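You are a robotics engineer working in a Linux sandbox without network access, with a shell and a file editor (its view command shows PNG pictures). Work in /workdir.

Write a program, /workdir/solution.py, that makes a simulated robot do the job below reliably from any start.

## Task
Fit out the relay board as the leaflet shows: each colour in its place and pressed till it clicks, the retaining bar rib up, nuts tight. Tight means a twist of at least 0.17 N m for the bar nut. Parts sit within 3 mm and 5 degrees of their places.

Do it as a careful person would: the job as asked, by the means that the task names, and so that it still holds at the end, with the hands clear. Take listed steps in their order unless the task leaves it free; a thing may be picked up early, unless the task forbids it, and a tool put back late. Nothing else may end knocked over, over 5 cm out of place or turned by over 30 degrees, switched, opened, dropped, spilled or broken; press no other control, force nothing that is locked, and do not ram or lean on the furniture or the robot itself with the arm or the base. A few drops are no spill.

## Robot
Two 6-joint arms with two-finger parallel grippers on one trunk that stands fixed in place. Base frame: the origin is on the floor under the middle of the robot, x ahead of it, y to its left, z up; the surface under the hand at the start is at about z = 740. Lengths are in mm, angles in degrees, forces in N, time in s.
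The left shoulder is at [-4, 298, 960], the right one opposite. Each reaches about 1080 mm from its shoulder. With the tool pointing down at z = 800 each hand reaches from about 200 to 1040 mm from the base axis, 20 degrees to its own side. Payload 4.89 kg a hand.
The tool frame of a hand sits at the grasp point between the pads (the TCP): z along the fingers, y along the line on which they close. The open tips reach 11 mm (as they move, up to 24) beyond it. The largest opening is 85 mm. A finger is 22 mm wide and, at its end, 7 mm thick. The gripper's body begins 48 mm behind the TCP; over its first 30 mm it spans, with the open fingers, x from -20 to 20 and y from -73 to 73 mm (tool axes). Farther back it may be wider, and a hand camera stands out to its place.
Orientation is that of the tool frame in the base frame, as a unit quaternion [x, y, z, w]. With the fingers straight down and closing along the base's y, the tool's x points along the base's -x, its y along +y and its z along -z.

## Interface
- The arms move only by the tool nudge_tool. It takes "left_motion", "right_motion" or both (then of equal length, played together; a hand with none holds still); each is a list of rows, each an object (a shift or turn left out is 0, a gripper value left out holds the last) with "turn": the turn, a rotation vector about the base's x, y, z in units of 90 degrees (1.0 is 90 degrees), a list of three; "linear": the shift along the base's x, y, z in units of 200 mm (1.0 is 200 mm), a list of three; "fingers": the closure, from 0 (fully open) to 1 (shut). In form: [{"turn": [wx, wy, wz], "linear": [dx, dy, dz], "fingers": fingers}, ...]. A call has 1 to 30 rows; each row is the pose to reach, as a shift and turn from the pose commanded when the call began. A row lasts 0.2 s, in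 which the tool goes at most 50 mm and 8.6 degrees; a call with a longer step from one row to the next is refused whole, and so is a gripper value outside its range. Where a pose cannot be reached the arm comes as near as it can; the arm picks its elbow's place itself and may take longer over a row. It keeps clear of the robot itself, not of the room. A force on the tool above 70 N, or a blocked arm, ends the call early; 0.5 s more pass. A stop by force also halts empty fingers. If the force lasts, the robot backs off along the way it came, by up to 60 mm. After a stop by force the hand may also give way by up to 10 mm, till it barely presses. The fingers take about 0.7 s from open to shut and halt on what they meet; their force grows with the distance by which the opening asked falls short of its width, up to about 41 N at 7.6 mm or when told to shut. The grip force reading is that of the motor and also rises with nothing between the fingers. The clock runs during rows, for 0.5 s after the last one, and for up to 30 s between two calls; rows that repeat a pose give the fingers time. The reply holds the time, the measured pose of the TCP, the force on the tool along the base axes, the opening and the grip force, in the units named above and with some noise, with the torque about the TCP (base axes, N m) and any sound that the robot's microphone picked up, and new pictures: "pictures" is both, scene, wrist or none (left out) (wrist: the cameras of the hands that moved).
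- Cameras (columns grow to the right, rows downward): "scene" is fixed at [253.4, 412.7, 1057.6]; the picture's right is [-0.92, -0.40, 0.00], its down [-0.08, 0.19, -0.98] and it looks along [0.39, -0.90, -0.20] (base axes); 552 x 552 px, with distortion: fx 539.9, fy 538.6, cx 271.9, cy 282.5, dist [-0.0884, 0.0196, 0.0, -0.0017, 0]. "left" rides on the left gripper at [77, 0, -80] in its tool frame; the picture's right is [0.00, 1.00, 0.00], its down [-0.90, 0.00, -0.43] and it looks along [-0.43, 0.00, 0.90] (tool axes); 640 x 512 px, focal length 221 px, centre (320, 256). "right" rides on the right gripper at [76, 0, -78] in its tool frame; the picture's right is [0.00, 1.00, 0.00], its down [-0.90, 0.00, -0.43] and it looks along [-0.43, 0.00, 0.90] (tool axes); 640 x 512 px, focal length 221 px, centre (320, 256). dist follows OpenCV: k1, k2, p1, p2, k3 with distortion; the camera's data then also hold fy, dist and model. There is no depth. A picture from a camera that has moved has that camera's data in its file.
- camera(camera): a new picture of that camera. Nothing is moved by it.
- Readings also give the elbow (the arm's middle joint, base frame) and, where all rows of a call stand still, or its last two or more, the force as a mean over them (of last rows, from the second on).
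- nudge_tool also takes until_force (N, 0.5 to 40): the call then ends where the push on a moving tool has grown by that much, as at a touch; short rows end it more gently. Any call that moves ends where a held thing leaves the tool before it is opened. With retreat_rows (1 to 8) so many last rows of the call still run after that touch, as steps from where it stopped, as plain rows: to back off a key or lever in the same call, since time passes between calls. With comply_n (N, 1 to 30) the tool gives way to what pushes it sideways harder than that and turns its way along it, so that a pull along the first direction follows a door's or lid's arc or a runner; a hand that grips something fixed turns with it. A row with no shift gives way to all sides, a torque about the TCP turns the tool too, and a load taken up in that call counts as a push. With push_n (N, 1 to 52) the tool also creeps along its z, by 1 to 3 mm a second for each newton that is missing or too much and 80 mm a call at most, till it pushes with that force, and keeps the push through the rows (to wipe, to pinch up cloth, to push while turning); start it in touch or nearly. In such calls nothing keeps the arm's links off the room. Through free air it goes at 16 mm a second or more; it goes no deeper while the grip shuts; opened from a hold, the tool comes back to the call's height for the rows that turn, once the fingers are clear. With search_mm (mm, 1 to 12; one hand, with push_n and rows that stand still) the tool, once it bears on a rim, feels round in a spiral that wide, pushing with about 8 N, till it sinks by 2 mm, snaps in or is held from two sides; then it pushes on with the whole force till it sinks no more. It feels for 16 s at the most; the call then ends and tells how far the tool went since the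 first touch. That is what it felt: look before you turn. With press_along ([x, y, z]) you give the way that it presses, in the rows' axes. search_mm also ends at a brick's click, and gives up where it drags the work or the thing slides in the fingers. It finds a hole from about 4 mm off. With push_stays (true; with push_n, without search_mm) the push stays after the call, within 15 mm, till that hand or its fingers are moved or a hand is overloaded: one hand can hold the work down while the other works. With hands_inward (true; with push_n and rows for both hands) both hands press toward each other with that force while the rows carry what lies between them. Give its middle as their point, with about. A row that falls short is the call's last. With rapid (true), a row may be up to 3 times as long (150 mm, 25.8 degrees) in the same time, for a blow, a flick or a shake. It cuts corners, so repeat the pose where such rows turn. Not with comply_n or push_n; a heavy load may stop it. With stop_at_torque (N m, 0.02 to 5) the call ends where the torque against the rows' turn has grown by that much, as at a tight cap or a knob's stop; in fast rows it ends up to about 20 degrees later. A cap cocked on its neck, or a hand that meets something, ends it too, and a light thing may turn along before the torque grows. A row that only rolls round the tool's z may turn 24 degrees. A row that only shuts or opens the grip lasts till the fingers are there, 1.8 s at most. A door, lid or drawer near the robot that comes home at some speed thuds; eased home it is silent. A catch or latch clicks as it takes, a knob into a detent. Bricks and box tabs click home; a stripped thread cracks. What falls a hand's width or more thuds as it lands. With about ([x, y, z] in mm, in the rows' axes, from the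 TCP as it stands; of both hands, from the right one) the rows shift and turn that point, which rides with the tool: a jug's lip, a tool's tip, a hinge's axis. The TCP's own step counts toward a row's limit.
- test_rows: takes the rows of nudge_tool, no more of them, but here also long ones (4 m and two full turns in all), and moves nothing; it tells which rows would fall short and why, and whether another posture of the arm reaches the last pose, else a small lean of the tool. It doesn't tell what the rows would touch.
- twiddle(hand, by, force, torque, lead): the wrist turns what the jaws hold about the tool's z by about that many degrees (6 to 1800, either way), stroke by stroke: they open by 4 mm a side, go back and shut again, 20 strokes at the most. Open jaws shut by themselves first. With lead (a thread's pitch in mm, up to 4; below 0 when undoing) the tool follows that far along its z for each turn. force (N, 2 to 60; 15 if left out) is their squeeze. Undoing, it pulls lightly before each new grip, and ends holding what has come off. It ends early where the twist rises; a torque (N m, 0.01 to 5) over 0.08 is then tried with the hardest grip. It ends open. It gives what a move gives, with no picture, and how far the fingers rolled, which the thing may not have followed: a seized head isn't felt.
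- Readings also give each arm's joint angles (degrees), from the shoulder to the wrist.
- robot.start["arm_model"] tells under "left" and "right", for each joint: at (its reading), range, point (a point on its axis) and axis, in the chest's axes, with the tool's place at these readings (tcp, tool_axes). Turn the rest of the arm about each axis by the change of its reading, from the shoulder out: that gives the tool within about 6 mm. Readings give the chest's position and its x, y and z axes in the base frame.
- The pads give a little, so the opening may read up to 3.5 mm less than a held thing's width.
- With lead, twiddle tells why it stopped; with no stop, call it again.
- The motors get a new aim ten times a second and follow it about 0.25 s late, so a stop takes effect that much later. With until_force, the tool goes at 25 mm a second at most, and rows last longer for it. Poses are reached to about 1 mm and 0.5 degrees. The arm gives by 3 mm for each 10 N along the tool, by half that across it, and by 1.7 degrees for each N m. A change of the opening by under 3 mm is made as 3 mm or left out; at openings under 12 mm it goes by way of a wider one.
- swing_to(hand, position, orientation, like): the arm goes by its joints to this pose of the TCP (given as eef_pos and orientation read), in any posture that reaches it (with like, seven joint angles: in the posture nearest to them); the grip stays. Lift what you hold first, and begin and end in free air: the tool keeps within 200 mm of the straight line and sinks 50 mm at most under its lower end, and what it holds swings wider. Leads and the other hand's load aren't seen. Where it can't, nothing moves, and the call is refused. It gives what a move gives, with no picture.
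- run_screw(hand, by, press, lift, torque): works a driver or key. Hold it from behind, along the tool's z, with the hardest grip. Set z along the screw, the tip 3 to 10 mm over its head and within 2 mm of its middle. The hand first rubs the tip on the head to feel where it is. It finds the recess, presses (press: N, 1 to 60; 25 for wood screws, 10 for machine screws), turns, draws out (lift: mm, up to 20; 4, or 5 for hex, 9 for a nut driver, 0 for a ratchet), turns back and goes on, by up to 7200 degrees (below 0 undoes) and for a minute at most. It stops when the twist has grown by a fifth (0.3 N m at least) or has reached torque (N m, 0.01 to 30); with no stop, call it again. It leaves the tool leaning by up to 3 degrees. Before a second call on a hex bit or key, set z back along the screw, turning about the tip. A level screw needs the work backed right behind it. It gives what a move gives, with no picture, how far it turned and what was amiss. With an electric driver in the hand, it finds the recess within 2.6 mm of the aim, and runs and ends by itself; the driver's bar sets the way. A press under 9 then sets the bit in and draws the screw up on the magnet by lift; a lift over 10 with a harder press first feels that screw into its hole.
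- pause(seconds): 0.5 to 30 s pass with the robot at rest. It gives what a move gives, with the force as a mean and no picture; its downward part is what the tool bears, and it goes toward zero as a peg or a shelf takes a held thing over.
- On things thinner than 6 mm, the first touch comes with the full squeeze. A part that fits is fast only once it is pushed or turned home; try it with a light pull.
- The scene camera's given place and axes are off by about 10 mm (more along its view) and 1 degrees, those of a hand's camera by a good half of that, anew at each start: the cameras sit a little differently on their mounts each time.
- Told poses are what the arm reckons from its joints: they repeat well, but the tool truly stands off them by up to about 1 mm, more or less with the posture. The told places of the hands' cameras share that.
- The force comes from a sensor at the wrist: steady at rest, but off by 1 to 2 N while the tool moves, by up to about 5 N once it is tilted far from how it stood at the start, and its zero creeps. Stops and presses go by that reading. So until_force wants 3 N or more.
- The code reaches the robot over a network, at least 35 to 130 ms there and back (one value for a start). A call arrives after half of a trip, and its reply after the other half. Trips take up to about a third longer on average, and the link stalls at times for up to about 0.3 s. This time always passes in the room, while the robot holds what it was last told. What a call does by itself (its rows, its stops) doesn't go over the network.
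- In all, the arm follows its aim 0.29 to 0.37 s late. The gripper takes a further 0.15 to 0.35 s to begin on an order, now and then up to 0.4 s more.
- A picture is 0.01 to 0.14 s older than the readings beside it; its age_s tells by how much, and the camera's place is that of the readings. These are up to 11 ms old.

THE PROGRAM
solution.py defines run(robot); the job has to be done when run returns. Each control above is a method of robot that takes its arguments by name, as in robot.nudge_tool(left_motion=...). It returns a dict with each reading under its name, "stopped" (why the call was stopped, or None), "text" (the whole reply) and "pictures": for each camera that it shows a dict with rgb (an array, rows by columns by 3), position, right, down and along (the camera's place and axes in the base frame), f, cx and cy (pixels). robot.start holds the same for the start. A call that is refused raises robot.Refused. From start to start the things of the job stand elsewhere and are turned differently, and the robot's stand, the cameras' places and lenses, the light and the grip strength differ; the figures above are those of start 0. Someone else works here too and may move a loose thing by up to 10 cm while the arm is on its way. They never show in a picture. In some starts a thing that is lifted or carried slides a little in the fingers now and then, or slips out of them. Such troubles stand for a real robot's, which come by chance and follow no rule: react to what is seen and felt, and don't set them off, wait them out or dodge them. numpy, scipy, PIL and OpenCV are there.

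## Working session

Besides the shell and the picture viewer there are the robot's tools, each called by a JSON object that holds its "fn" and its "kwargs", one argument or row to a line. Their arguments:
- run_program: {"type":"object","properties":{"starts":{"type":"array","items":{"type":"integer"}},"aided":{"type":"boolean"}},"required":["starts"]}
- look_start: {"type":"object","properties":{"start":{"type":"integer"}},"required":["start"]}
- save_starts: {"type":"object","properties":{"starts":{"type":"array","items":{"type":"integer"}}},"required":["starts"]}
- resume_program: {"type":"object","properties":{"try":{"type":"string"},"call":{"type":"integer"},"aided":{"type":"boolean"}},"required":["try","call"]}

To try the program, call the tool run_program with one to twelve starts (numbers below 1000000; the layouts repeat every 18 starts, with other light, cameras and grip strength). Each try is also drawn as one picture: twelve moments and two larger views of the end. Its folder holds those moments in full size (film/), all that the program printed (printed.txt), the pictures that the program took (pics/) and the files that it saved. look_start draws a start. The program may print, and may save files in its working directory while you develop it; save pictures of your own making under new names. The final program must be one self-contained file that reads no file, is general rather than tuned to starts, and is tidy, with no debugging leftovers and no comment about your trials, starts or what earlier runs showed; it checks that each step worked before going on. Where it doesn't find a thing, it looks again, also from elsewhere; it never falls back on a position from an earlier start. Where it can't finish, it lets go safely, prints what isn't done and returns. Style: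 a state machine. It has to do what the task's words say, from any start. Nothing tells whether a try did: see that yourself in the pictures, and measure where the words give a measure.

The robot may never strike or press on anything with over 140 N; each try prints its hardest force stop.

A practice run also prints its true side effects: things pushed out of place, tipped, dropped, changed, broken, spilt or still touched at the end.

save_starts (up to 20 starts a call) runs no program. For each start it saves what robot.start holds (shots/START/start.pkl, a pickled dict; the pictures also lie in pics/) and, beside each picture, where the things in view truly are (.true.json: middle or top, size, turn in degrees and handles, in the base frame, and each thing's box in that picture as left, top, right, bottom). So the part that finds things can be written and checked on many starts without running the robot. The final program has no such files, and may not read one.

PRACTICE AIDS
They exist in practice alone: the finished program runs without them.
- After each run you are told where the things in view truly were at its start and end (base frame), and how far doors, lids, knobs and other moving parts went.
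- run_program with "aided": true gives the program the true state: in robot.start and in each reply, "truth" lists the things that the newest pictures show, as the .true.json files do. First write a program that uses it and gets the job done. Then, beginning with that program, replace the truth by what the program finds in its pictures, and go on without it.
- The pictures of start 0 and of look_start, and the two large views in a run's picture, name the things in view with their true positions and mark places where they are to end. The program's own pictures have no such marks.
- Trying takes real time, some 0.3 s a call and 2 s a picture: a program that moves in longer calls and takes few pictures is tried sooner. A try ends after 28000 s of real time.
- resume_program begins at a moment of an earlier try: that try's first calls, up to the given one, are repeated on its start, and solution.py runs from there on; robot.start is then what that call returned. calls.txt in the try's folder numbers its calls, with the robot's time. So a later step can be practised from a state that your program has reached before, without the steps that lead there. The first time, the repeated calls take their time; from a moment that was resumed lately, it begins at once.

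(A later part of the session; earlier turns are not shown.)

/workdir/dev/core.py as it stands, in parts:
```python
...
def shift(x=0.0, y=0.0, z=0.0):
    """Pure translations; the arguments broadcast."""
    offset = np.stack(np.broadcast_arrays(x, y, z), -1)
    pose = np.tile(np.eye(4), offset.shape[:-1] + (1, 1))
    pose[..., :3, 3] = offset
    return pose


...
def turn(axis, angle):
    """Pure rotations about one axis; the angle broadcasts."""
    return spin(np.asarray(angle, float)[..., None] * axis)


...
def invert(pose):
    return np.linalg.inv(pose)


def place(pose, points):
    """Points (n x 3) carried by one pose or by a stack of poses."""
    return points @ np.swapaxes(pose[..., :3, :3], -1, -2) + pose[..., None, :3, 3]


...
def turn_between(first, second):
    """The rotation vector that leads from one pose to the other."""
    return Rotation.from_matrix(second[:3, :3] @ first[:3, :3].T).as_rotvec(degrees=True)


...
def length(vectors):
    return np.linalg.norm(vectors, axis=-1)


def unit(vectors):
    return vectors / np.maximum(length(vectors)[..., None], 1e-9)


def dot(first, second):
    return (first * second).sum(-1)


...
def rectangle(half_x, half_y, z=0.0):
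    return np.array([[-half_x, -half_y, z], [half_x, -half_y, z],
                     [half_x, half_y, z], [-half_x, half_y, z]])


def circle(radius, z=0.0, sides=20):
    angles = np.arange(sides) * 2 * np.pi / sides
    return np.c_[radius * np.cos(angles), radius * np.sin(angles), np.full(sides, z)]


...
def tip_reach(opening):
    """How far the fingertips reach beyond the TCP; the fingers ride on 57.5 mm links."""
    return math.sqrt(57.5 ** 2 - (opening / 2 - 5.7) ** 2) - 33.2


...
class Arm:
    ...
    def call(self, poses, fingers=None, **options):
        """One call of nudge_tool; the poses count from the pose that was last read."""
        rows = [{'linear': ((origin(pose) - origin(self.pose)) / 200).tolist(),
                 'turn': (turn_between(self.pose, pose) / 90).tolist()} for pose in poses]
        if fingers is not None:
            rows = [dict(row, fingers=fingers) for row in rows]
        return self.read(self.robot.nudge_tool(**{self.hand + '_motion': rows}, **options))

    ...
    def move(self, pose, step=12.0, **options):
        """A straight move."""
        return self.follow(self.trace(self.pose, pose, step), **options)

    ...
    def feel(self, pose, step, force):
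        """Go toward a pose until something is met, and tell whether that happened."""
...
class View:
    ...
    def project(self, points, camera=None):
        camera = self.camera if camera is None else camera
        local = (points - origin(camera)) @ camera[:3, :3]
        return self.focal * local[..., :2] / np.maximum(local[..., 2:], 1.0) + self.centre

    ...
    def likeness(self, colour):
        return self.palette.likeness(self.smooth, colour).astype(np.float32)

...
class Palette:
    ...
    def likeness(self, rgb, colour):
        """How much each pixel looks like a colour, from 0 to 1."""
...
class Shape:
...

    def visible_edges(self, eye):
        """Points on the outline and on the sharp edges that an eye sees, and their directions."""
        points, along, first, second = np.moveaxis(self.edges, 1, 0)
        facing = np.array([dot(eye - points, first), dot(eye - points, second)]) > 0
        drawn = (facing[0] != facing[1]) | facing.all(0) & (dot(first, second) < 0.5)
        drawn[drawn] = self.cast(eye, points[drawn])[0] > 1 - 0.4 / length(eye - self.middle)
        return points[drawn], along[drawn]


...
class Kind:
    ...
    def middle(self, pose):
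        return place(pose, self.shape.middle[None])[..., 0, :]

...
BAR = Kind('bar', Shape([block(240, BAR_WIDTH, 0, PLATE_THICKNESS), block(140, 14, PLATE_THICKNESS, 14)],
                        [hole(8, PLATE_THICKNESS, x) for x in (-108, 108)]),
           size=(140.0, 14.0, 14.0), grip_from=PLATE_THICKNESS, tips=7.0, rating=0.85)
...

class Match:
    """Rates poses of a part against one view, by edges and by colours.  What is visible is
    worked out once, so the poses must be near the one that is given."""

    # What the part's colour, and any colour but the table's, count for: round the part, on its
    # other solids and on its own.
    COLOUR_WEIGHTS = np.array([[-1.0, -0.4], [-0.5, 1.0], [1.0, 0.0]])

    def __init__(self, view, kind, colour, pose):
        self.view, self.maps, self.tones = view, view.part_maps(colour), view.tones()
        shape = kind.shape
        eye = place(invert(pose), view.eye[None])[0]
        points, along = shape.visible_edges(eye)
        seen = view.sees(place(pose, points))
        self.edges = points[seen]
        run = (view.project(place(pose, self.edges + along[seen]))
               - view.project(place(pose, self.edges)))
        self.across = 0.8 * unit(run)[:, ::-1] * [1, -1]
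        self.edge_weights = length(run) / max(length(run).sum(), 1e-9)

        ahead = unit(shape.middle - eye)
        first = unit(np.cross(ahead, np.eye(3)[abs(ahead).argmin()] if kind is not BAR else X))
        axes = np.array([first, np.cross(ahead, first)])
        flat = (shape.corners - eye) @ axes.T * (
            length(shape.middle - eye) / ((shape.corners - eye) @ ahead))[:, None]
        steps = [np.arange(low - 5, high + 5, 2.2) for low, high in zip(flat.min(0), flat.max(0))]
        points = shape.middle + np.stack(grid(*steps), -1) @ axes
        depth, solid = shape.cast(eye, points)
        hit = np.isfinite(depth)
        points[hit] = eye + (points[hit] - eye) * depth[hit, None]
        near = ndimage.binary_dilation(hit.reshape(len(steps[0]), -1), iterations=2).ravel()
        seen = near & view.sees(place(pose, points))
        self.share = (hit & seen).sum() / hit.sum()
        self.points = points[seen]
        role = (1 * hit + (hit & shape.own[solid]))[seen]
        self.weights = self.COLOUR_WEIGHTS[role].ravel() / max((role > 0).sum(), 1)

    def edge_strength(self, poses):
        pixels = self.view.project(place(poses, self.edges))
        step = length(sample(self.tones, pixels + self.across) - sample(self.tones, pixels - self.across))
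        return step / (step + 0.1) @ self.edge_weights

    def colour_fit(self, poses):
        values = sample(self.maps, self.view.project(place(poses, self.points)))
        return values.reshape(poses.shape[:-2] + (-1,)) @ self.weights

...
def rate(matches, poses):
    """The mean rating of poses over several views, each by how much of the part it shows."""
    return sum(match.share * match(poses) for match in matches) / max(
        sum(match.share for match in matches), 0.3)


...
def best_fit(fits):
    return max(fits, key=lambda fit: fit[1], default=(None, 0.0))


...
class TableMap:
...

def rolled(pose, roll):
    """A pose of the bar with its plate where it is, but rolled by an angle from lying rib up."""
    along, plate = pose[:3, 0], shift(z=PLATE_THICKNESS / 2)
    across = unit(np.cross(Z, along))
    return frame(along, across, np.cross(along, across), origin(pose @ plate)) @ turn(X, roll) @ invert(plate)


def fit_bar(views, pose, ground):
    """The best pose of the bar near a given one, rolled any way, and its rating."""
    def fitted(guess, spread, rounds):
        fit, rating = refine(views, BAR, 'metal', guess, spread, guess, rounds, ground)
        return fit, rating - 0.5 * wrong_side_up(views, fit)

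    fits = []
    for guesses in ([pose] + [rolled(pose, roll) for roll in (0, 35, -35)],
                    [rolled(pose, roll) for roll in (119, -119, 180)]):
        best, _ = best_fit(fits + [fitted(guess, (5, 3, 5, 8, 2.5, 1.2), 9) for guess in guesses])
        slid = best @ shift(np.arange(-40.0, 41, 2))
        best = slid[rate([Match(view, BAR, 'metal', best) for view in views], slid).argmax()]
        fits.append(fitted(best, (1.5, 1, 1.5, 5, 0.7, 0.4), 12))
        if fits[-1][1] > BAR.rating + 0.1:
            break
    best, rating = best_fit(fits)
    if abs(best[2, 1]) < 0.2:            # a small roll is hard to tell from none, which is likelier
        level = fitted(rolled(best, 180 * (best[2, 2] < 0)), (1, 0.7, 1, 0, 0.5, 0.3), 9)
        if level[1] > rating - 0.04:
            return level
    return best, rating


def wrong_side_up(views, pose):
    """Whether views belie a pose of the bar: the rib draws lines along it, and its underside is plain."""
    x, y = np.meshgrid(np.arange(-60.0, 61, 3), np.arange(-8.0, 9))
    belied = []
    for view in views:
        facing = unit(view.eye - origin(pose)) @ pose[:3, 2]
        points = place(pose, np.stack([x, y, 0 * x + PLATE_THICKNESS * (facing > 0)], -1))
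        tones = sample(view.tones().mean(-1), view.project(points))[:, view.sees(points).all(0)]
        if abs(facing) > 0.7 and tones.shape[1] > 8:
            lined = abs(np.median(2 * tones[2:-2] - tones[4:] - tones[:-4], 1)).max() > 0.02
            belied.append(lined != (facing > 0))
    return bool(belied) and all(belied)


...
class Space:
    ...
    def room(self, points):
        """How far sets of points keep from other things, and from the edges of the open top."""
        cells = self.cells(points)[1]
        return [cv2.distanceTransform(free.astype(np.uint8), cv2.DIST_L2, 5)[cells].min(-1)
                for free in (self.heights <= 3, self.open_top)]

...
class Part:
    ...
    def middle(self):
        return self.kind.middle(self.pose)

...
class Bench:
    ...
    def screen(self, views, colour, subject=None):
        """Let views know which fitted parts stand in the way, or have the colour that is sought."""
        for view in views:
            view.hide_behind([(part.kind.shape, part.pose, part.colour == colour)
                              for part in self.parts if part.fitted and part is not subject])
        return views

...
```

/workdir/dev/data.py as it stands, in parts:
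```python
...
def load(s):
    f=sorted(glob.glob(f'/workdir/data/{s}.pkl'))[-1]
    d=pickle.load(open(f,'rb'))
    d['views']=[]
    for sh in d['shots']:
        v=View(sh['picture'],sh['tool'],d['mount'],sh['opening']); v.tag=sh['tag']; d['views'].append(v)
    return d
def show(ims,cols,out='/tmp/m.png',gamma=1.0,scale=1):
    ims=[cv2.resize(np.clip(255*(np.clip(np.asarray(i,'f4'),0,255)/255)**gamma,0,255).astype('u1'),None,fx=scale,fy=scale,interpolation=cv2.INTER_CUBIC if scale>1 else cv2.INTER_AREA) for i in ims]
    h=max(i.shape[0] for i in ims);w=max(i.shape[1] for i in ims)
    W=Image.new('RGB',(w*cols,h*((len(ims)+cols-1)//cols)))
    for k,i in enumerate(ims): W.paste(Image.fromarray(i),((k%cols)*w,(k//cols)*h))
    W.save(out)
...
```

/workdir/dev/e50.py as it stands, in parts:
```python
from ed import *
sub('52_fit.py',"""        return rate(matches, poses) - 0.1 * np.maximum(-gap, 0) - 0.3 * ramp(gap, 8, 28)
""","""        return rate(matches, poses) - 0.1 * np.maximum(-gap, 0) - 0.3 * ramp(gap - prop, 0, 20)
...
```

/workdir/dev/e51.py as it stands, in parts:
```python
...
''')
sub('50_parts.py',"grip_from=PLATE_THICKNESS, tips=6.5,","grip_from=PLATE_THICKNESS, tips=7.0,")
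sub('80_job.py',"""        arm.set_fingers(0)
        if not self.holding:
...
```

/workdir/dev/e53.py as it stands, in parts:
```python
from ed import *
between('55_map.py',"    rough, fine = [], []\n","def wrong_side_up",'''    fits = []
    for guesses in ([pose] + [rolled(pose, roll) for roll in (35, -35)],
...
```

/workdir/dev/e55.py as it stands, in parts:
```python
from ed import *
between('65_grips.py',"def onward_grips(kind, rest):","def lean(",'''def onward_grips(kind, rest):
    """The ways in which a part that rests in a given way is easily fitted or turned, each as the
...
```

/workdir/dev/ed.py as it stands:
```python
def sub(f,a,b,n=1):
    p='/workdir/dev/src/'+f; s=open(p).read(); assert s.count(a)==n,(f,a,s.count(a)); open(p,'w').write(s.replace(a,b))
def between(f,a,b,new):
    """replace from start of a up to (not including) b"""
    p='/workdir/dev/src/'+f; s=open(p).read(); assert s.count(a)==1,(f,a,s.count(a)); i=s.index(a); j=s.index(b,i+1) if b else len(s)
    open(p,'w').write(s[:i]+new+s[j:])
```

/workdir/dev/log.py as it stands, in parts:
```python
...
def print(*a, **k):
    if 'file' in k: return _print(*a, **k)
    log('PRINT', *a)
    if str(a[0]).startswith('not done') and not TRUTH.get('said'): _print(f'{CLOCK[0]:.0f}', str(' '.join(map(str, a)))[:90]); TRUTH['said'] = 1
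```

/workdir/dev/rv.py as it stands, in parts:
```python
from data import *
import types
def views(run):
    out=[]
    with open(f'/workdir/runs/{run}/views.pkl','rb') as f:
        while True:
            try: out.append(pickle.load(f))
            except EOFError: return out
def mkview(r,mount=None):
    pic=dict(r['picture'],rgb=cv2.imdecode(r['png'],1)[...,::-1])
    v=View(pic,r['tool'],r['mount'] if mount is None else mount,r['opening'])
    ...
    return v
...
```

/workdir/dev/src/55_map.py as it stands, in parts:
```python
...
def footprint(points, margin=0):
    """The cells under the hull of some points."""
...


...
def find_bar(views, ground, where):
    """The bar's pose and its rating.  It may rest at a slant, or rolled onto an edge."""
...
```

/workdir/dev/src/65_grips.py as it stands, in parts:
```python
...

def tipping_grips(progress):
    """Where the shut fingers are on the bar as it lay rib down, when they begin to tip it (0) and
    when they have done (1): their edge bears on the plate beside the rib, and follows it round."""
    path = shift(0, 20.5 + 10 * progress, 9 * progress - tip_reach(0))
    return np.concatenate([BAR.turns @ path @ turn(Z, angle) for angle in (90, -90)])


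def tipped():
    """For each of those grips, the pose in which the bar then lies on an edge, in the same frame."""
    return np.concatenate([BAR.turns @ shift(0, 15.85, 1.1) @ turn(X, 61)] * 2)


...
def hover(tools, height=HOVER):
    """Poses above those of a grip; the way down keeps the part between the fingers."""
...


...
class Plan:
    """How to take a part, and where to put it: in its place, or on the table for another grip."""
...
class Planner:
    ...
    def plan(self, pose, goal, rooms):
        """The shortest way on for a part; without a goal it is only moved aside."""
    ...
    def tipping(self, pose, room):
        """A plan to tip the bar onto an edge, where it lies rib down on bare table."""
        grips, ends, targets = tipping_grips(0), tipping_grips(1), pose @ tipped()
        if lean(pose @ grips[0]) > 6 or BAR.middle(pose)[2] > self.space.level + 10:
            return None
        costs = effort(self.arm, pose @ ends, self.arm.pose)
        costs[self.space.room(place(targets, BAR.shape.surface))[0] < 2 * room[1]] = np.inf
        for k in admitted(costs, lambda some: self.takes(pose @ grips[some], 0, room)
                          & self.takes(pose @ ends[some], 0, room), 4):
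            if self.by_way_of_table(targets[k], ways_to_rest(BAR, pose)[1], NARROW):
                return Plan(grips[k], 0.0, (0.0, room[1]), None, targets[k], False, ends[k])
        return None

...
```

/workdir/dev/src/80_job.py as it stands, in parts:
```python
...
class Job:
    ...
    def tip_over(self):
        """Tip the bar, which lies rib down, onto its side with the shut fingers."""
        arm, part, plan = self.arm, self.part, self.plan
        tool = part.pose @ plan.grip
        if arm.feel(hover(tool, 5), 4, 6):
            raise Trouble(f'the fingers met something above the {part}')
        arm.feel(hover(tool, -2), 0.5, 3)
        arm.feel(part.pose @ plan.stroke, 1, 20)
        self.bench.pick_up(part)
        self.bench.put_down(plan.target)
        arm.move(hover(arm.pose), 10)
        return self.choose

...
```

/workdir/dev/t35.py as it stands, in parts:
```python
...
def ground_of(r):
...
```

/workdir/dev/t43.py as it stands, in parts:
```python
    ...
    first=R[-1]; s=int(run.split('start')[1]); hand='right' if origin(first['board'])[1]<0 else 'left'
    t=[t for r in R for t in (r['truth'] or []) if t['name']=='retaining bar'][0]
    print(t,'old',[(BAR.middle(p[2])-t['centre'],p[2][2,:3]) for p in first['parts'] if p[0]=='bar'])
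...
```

```bash
cd /workdir/dev; cat > t46.py <<'E'
from t35 import *
import itertools
new=[]
for s in (264,265,267,270,271,273):
    run=f'036_start{s}'; R=views(run)
    for st,g in itertools.groupby(R,key=lambda r:(r['state'],r['part'] and r['part'][0])):
        g=list(g)
        if st==('study','bar'):
            ts=[t for r in g for t in (r['truth'] or []) if t['name']=='retaining bar']
            if ts and ts[0]['tilt']>8: new.append((run,g[:3],ts[0]))
pickle.dump(new,open('/workdir/data/bars2.pkl','wb')); print(len(new))
def true_pose(t,vs):
    ps=[shift(*t['centre'])@turn(Z,t['yaw'])@turn(X,r*t['tilt'])@shift(z=-7) for r in (1,-1)]
    return max(ps,key=lambda p:rate([Match(v,BAR,'metal',p) for v in vs],p))
ims=[]
for run,g,t in new:
    if (run[9:],g[0]['n']) in (('267',30),('273',76),('270',40),('265',99)):
        b,ground=ground_of(g[0]); vs=b.screen([mkview(r) for r in g],'metal'); p=true_pose(t,vs)
        print(run,g[0]['n'],t,[(round(float(Match(v,BAR,'metal',p).edge_strength(p)),2),round(float(Match(v,BAR,'metal',p).colour_fit(p)),2)) for v in vs])
        for v in vs[:3]:
            c=v.project(place(p,np.array([[55.,0,7]])))[0]; lo=np.round(c).astype(int)-40
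            cut=lambda im: cv2.resize(np.pad(im,((400,400),(400,400),(0,0)))[lo[1]+400:lo[1]+480,lo[0]+400:lo[0]+480],None,fx=2.5,fy=2.5,interpolation=cv2.INTER_CUBIC)
            a=cut(v.rgb); pts,_=BAR.shape.visible_edges(place(invert(p),v.eye[None])[0])
            for q in (v.project(place(p,pts))-lo+0.5)*2.5-0.5: cv2.circle(a,tuple(np.round(q).astype(int).tolist()),0,(255,0,255),-1)
            ims+=[a,cut(np.dstack([v.likeness('metal')*255]*3))]
show(ims,6)
E
./py t46.py
```

```text
52
036_start265 99 {'name': 'retaining bar', 'centre': [899.0, -307.0, 750.0], 'size': [240.0, 24.0, 14.0], 'yaw': -78.0, 'tilt': 119, 'foot_top_z': [736.0, 763.0]} [(0.49, 0.13), (0.47, 0.15), (0.45, 0.14)]
036_start267 30 {'name': 'retaining bar', 'centre': [741.0, -361.0, 750.0], 'size': [240.0, 24.0, 14.0], 'yaw': 92.0, 'tilt': 119, 'foot_top_z': [736.0, 763.0]} [(0.48, 0.49), (0.5, 0.49), (0.48, 0.49)]
036_start270 40 {'name': 'retaining bar', 'centre': [681.0, -35.0, 750.0], 'size': [240.0, 24.0, 14.0], 'yaw': 165.0, 'tilt': 119, 'foot_top_z': [736.0, 763.0]} [(0.53, 0.41), (0.52, 0.62), (0.39, 0.35)]
036_start273 76 {'name': 'retaining bar', 'centre': [500.0, -51.0, 750.0], 'size': [240.0, 24.0, 14.0], 'yaw': 90.0, 'tilt': 119, 'foot_top_z': [736.0, 763.0]} [(0.54, 0.58), (0.52, 0.52), (0.43, 0.5)]
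```

View /tmp/m.png

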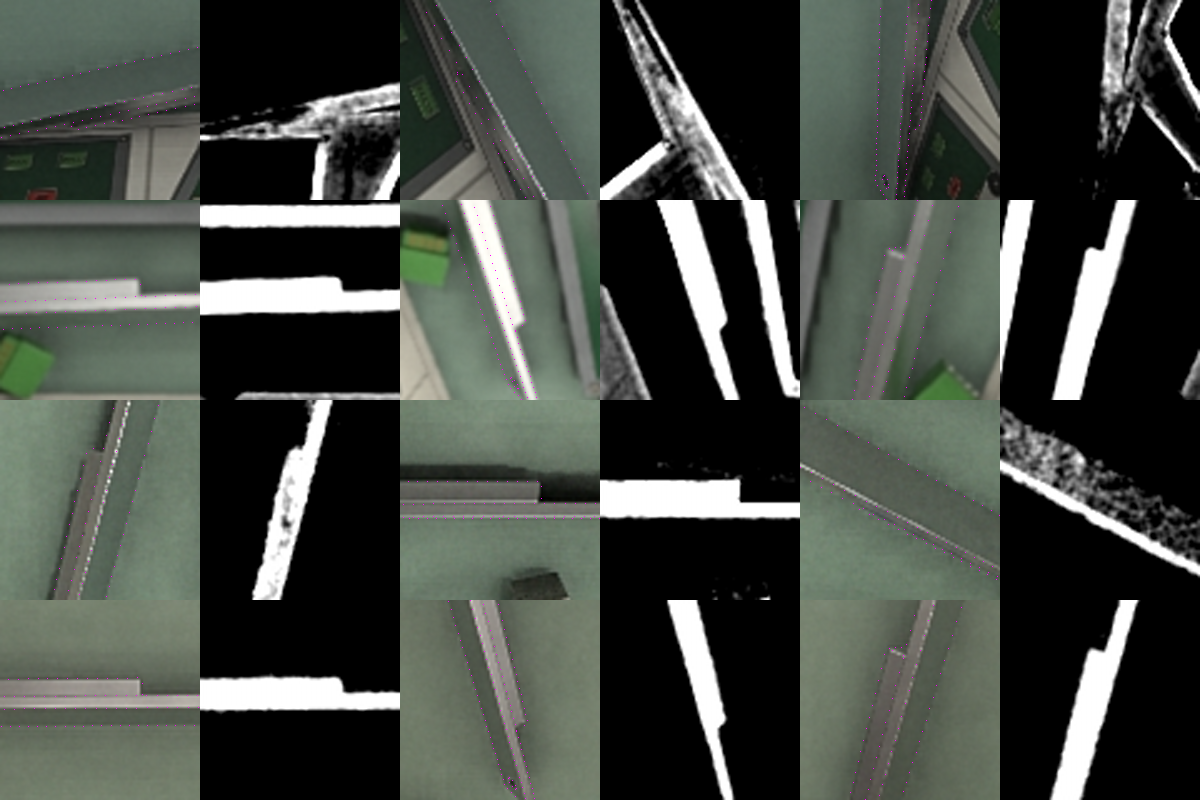

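```bash
cd /workdir/dev; cat > e56.py <<'E'
from ed import *
sub('50_parts.py','''    def visible_edges(self, eye):''','''    def mirrored(self, eye, points, solids):
        """Where the rays from an eye go that are mirrored at points on given solids."""
        normals, rays = np.zeros(points.shape), unit(points - eye)
        for k, (outward, offsets) in enumerate(self.planes):
            normals[solids == k] = outward[(points[solids == k] @ outward.T - offsets).argmax(1)]
        return rays - 2 * dot(rays, normals)[:, None] * normals

    def visible_edges(self, eye):''')
sub('52_fit.py','''        self.points = points[seen]
''','''        if kind is BAR:          # where it mirrors the table, its colour tells nothing
            seen &= ~hit | (shape.mirrored(eye, points, solid) @ pose[2, :3] > MIRROR)
        self.points = points[seen]
''')
sub('52_fit.py',"class Match:","MIRROR = 0.0\nclass Match:")
between('55_map.py',"    best, rating = best_fit(fits)\n","def wrong_side_up",'''    best, rating = best_fit(fits)
    roll = min(BAR_LIES, key=lambda roll: length(turn_between(best, rolled(best, roll))))
    lying = fitted(fitted(rolled(best, roll), (1.5, 2.5, 2.5, 0, 0.7, 0.4), 6)[0], (1, 0.7, 1, 0, 0.5, 0.3), 6)
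    return lying if lying[1] > rating - 0.04 else (best, rating)     # a slight roll is hard to tell from none


''')
sub('55_map.py',"def rolled(pose, roll):","BAR_LIES = (0, 119, -119, 180)       # the rolls in which it rests on a level face\n\n\ndef rolled(pose, roll):")
sub('55_map.py',"for roll in (119, -119, 180)]):","for roll in BAR_LIES[1:]]):")
E
./py e56.py && ./build.sh; cat > t47.py <<'E'
from t35 import *
import core
cs=pickle.load(open('/workdir/data/bars2.pkl','rb'))+[c for c in cases if c[2]['tilt']>6]+[c for c in cases if c[2]['tilt']<6][::4]
if len(sys.argv)>2: core.MIRROR=float(sys.argv[2])
for run,g,t in cs[int(sys.argv[1])::2]:
    b,ground=ground_of(g[0]); vs=b.screen([mkview(r) for r in g],'metal'); pose=g[0]['part'][2]
    t0=time.time(); p,r=fit_bar(vs,pose,ground)
    tilt=np.degrees(np.arccos(np.clip(p[2,2],-1,1))); e=BAR.middle(p)-t['centre']
    print(f"{t['tilt']:3d}",run[1:3],run[9:],g[0]['n'],f'>{tilt:.0f} {r:.2f} e{length(e[:2]):.1f},{e[2]:.1f}','<<' if abs(tilt-t['tilt'])>6 else '',flush=True)
E
(./py t47.py 0 > /tmp/a0.txt & ./py t47.py 1 > /tmp/a1.txt; wait); cat /tmp/a0.txt /tmp/a1.txt | sort -n | pr -3 -t -w 150 | expand | tr -s ' '
```

```text
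 0 22 180 77 >0 1.22 e0.5,-1.4 119 36 264 165 >119 1.05 e0.5,-1.0 178 28 240 167 >179 1.37 e1.1,-1.6
 0 25 199 78 >0 1.17 e0.9,-0.1 119 36 264 69 >119 1.06 e1.1,-1.1 179 28 240 188 >180 1.38 e1.1,-1.0
 0 25 207 96 >0 1.02 e12.5,0.0 119 36 264 88 >119 1.03 e1.2,-1.1 180 28 239 154 >180 1.34 e0.9,-0.3
 0 26 213 78 >0 1.22 e0.3,0.1 119 36 265 106 >119 0.63 e99.3,13.9 180 28 240 195 >180 1.43 e1.1,-0.3
 0 26 215 65 >0 1.15 e1.5,-0.6 119 36 265 119 >119 0.70 e0.4,-0.0 180 35 258 64 >180 1.33 e0.7,-0.1
 0 27 211 62 >0 1.29 e0.4,-1.0 119 36 265 61 >119 1.12 e0.2,-0.4 180 36 264 121 >180 1.32 e0.7,-0.6
 0 27 224 66 >0 1.19 e0.6,0.2 119 36 265 86 >119 0.70 e0.6,-0.2 180 36 264 38 >180 1.40 e1.0,-0.4
 0 28 240 154 >37 0.58 e66.6,5.6 << 119 36 265 92 >100 0.58 e97.9,16.2 << 180 36 264 42 >180 1.33 e0.5,-0.6
 0 28 247 218 >0 1.19 e0.9,-0.3 119 36 265 99 >119 0.69 e0.5,-0.1 180 36 264 46 >180 1.35 e1.1,-0.6
 0 35 262 69 >0 1.23 e1.0,-2.1 119 36 267 30 >119 1.10 e0.6,-0.2 180 36 264 55 >180 1.30 e1.2,-0.6
 5 22 185 86 >4 1.21 e1.2,-1.1 119 36 267 36 >119 1.09 e0.7,-0.1 180 36 264 59 >180 1.33 e0.6,-0.6
 5 27 233 112 >1 1.24 e1.0,-0.9 119 36 267 42 >119 1.10 e0.7,0.3 180 36 264 65 >180 1.30 e0.8,-0.6
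 5 35 257 62 >4 1.26 e0.2,0.2 119 36 267 48 >119 1.09 e0.7,-0.1 180 36 264 80 >180 1.39 e1.2,-0.4
 7 25 199 17 >5 1.14 e0.7,1.9 119 36 267 54 >119 1.09 e0.7,-0.1 180 36 265 57 >180 1.34 e0.7,0.1
 11 36 273 42 >3 1.23 e0.8,-1.1 << 119 36 267 60 >119 1.08 e0.7,-0.2 180 36 270 24 >180 1.41 e0.2,-1.0
 14 36 273 24 >18 1.28 e1.1,-0.4 119 36 270 40 >119 1.03 e0.2,-0.6 180 36 270 36 >180 1.31 e0.8,-0.0
 17 25 209 17 >13 1.18 e0.3,-0.2 119 36 271 112 >119 1.07 e1.2,-0.8 180 36 270 51 >180 1.40 e0.4,0.1
 17 28 245 17 >13 1.16 e1.9,-1.1 119 36 271 131 >119 0.89 e0.6,-0.8 180 36 270 55 >180 1.32 e0.2,0.1
 28 28 247 214 >28 1.29 e0.7,-0.9 119 36 273 105 >119 1.17 e0.5,-0.1 180 36 270 62 >180 1.25 e0.9,0.0
 39 35 261 58 >38 0.98 e0.4,-0.0 119 36 273 111 >119 1.18 e0.7,-0.0 180 36 270 69 >180 1.24 e0.8,0.1
 44 22 186 70 >42 1.06 e0.4,-0.1 119 36 273 76 >119 1.15 e0.6,-0.2 180 36 270 83 >180 1.24 e0.8,0.1
 44 26 222 57 >41 1.04 e0.3,-0.1 119 36 273 87 >119 1.15 e0.7,-0.2 180 36 271 108 >180 1.31 e0.7,-0.3
 44 35 258 57 >42 1.08 e0.6,0.1 119 36 273 93 >119 1.16 e0.7,-0.0 180 36 271 123 >180 1.31 e0.5,-0.3
117 36 264 99 >112 0.83 e1.6,-1.9 119 36 273 99 >119 1.16 e0.6,-0.1 180 36 271 127 >180 1.30 e0.4,-0.3
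119 28 245 133 >119 1.02 e1.4,-0.3 129 28 239 141 >119 0.62 e78.3,-28.7 << 180 36 273 64 >180 1.41 e0.8,0.2
119 28 245 156 >119 0.92 e1.7,-0.3 171 36 273 60 >171 1.35 e1.0,0.0 180 36 273 68 >180 1.41 e0.4,0.2
119 36 264 125 >119 1.08 e1.2,-1.1 177 36 270 28 >177 1.39 e0.3,-1.1 180 36 273 72 >180 1.41 e0.5,0.2
```

```bash
cd /workdir/dev; cat > e57.py <<'E'
from ed import *
sub('52_fit.py',"MIRROR = 0.0\n","")
sub('52_fit.py',"> MIRROR)","> 0)")
sub('55_map.py',"(1.5, 2.5, 2.5, 0, 0.7, 0.4), 6)","(5, 2.5, 2.5, 0, 0.7, 0.4), 9)")
between('65_grips.py',"def tipping_grips(progress):","def tipped",'''def tipping_grips(progress):
    """Where the shut fingers are on the bar as it lay rib down, from when they begin to tip it (0)
    to when they have done (1): their edge bears on the plate beside the rib, and follows it round."""
    angle, radius = math.radians(10 + 60 * progress), 14.1 - 0.6 * progress
    tool = shift(0, 18 + radius * math.sin(angle), 14 - radius * math.cos(angle) - tip_reach(0))
    return np.concatenate([BAR.turns @ tool @ turn(Z, angle) for angle in (90, -90)])


''')
sub('65_grips.py',"""                return Plan(grips[k], 0.0, (0.0, room[1]), None, targets[k], False, ends[k])
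""","""                stroke = np.array([tipping_grips(progress)[k] for progress in np.linspace(0, 1, 13)])
                return Plan(grips[k], 0.0, (0.0, room[1]), None, targets[k], False, stroke)
""")
sub('80_job.py',"""        arm.feel(hover(tool, -2), 0.5, 3)
        arm.feel(part.pose @ plan.stroke, 1, 20)
""","""        arm.move(hover(tool, 1), 1)
        arm.call(part.pose @ plan.stroke, until_force=20)
""")
E
./py e57.py && ./build.sh; cat > t48.py <<'E'
from t35 import *
import itertools
k=0
for s in (264,265,267,270,271,273):
    run=f'036_start{s}'; R=views(run); arm=b0=None
    for st,g in itertools.groupby(R,key=lambda r:r['state']):
        g=list(g)
        if st!='search' or g[0]['step'][0]!='bar': continue
        ts=[t for r in g for t in (r['truth'] or []) if t['name']=='retaining bar']
        if not ts or not 30<ts[0]['tilt']<170: continue
        k+=1
        if k%2!=int(sys.argv[1]): continue
        t=ts[0]; b,ground=ground_of(g[0]); out=[]
        where=footprint(rectangle(175,400))
        for gg in (g[:3],g[3:14]):
            if not gg: continue
            vs=b.screen([mkview(r) for r in gg],'metal'); p,r=find_bar(vs,ground,where)
            out.append('none' if p is None else f"{np.degrees(np.arccos(p[2,2])):.0f} {r:.2f} e{length(BAR.middle(p)-t['centre']):.0f}")
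        print(s,g[0]['n'],len(g),t['tilt'],place(invert(b.table),np.array([t['centre']]))[0].round(),out,flush=True)
E
(./py t48.py 0 > /tmp/a0.txt & ./py t48.py 1 > /tmp/a1.txt; wait); cat /tmp/a0.txt /tmp/a1.txt | sort -n
```

```text
264 129 36 119 [ 101. -235.   11.] ['180 0.79 e332', '27 0.67 e419']
264 96 3 117 [-176.   11.   13.] ['119 1.04 e1']
265 103 3 119 [169.   4.  10.] ['0 0.67 e106']
265 113 6 119 [169.   4.  10.] ['0 0.66 e104', '180 0.75 e5']
265 83 3 119 [169.   4.  10.] ['180 0.71 e5']
265 89 3 119 [169.   4.  10.] ['0 0.70 e106']
265 96 3 119 [169.   4.  10.] ['180 0.80 e5']
267 27 3 119 [111.   0.  10.] ['119 1.10 e1']
267 33 3 119 [111.   0.  10.] ['119 1.08 e1']
267 39 3 119 [111.   0.  10.] ['119 1.09 e1']
267 45 3 119 [111.   0.  10.] ['119 1.09 e1']
267 51 3 119 [111.   0.  10.] ['119 1.09 e1']
267 57 3 119 [111.   0.  10.] ['119 1.08 e1']
273 102 3 119 [-130.  259.   10.] ['119 1.16 e1']
273 108 3 119 [-130.  259.   10.] ['119 1.16 e1']
273 84 3 119 [-130.  259.   10.] ['119 1.17 e1']
273 90 3 119 [-130.  259.   10.] ['119 1.16 e1']
273 96 3 119 [-130.  259.   10.] ['119 1.17 e1']
```

```bash
cd /workdir && ls && ls dev dev/src bak && wc -l dev/src/*.py solution.py && nproc && free -g
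```

```text
bak
data
dev
pics
runs
shots
solution.py
start0
bak:
src_01
src_02
src_03
src_04
src_05
src_06
src_07
src_08
src_09
src_10
src_11

dev:
barflip.py
barset.py
base.py
bg.py
bl.sh
board0.pkl
build.sh
cal.py
cal2.py
cal3.py
collect.py
core.py
data.py
dbg.py
dbg2.py
det.py
det2.py
e40.py
e41.py
e42.py
e43.py
e44.py
e45.py
e46.py
e47.py
e48.py
e49.py
e50.py
e51.py
e52.py
e53.py
e54.py
e55.py
e56.py
e57.py
early.py
ed.py
exp_common.py
fitboard.py
lg.sh
log.py
mc.py
mem.py
mont.py
plan_test.py
py
q.py
rebuild.py
rv.py
shots.py
showmap.py
slides.py
slips.py
src
stress.py
stuck.py
t1.py
t10.py
t11.py
t12.py
t13.py
t14.py
t15.py
t2.py
t20.py
t21.py
t22.py
t23.py
t24.py
t25.py
t26.py
t27.py
t28.py
t29.py
t3.py
t30.py
t31.py
t32.py
t33.py
t34.py
t35.py
t36.py
t37.py
t38.py
t39.py
t4.py
t40.py
t41.py
t42.py
t43.py
t44.py
t45.py
t46.py
t47.py
t48.py
t5.py
t6.py
t7.py
t8.py
t9.py
tilts.py
v.py

dev/src:
10_geometry.py
20_arm.py
30_view.py
40_board.py
45_colour.py
50_parts.py
52_fit.py
55_map.py
60_plan.py
65_grips.py
70_bench.py
80_job.py
   126 dev/src/10_geometry.py
   219 dev/src/20_arm.py
    98 dev/src/30_view.py
   146 dev/src/40_board.py
    47 dev/src/45_colour.py
   161 dev/src/50_parts.py
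   133 dev/src/52_fit.py
   251 dev/src/55_map.py
   125 dev/src/60_plan.py
   288 dev/src/65_grips.py
   238 dev/src/70_bench.py
   516 dev/src/80_job.py
  2348 solution.py
  4696 total
2
               total        used        free      shared  buff/cache   available
Mem:               3           0           3           0           0           3
Swap:              0           0           0
```

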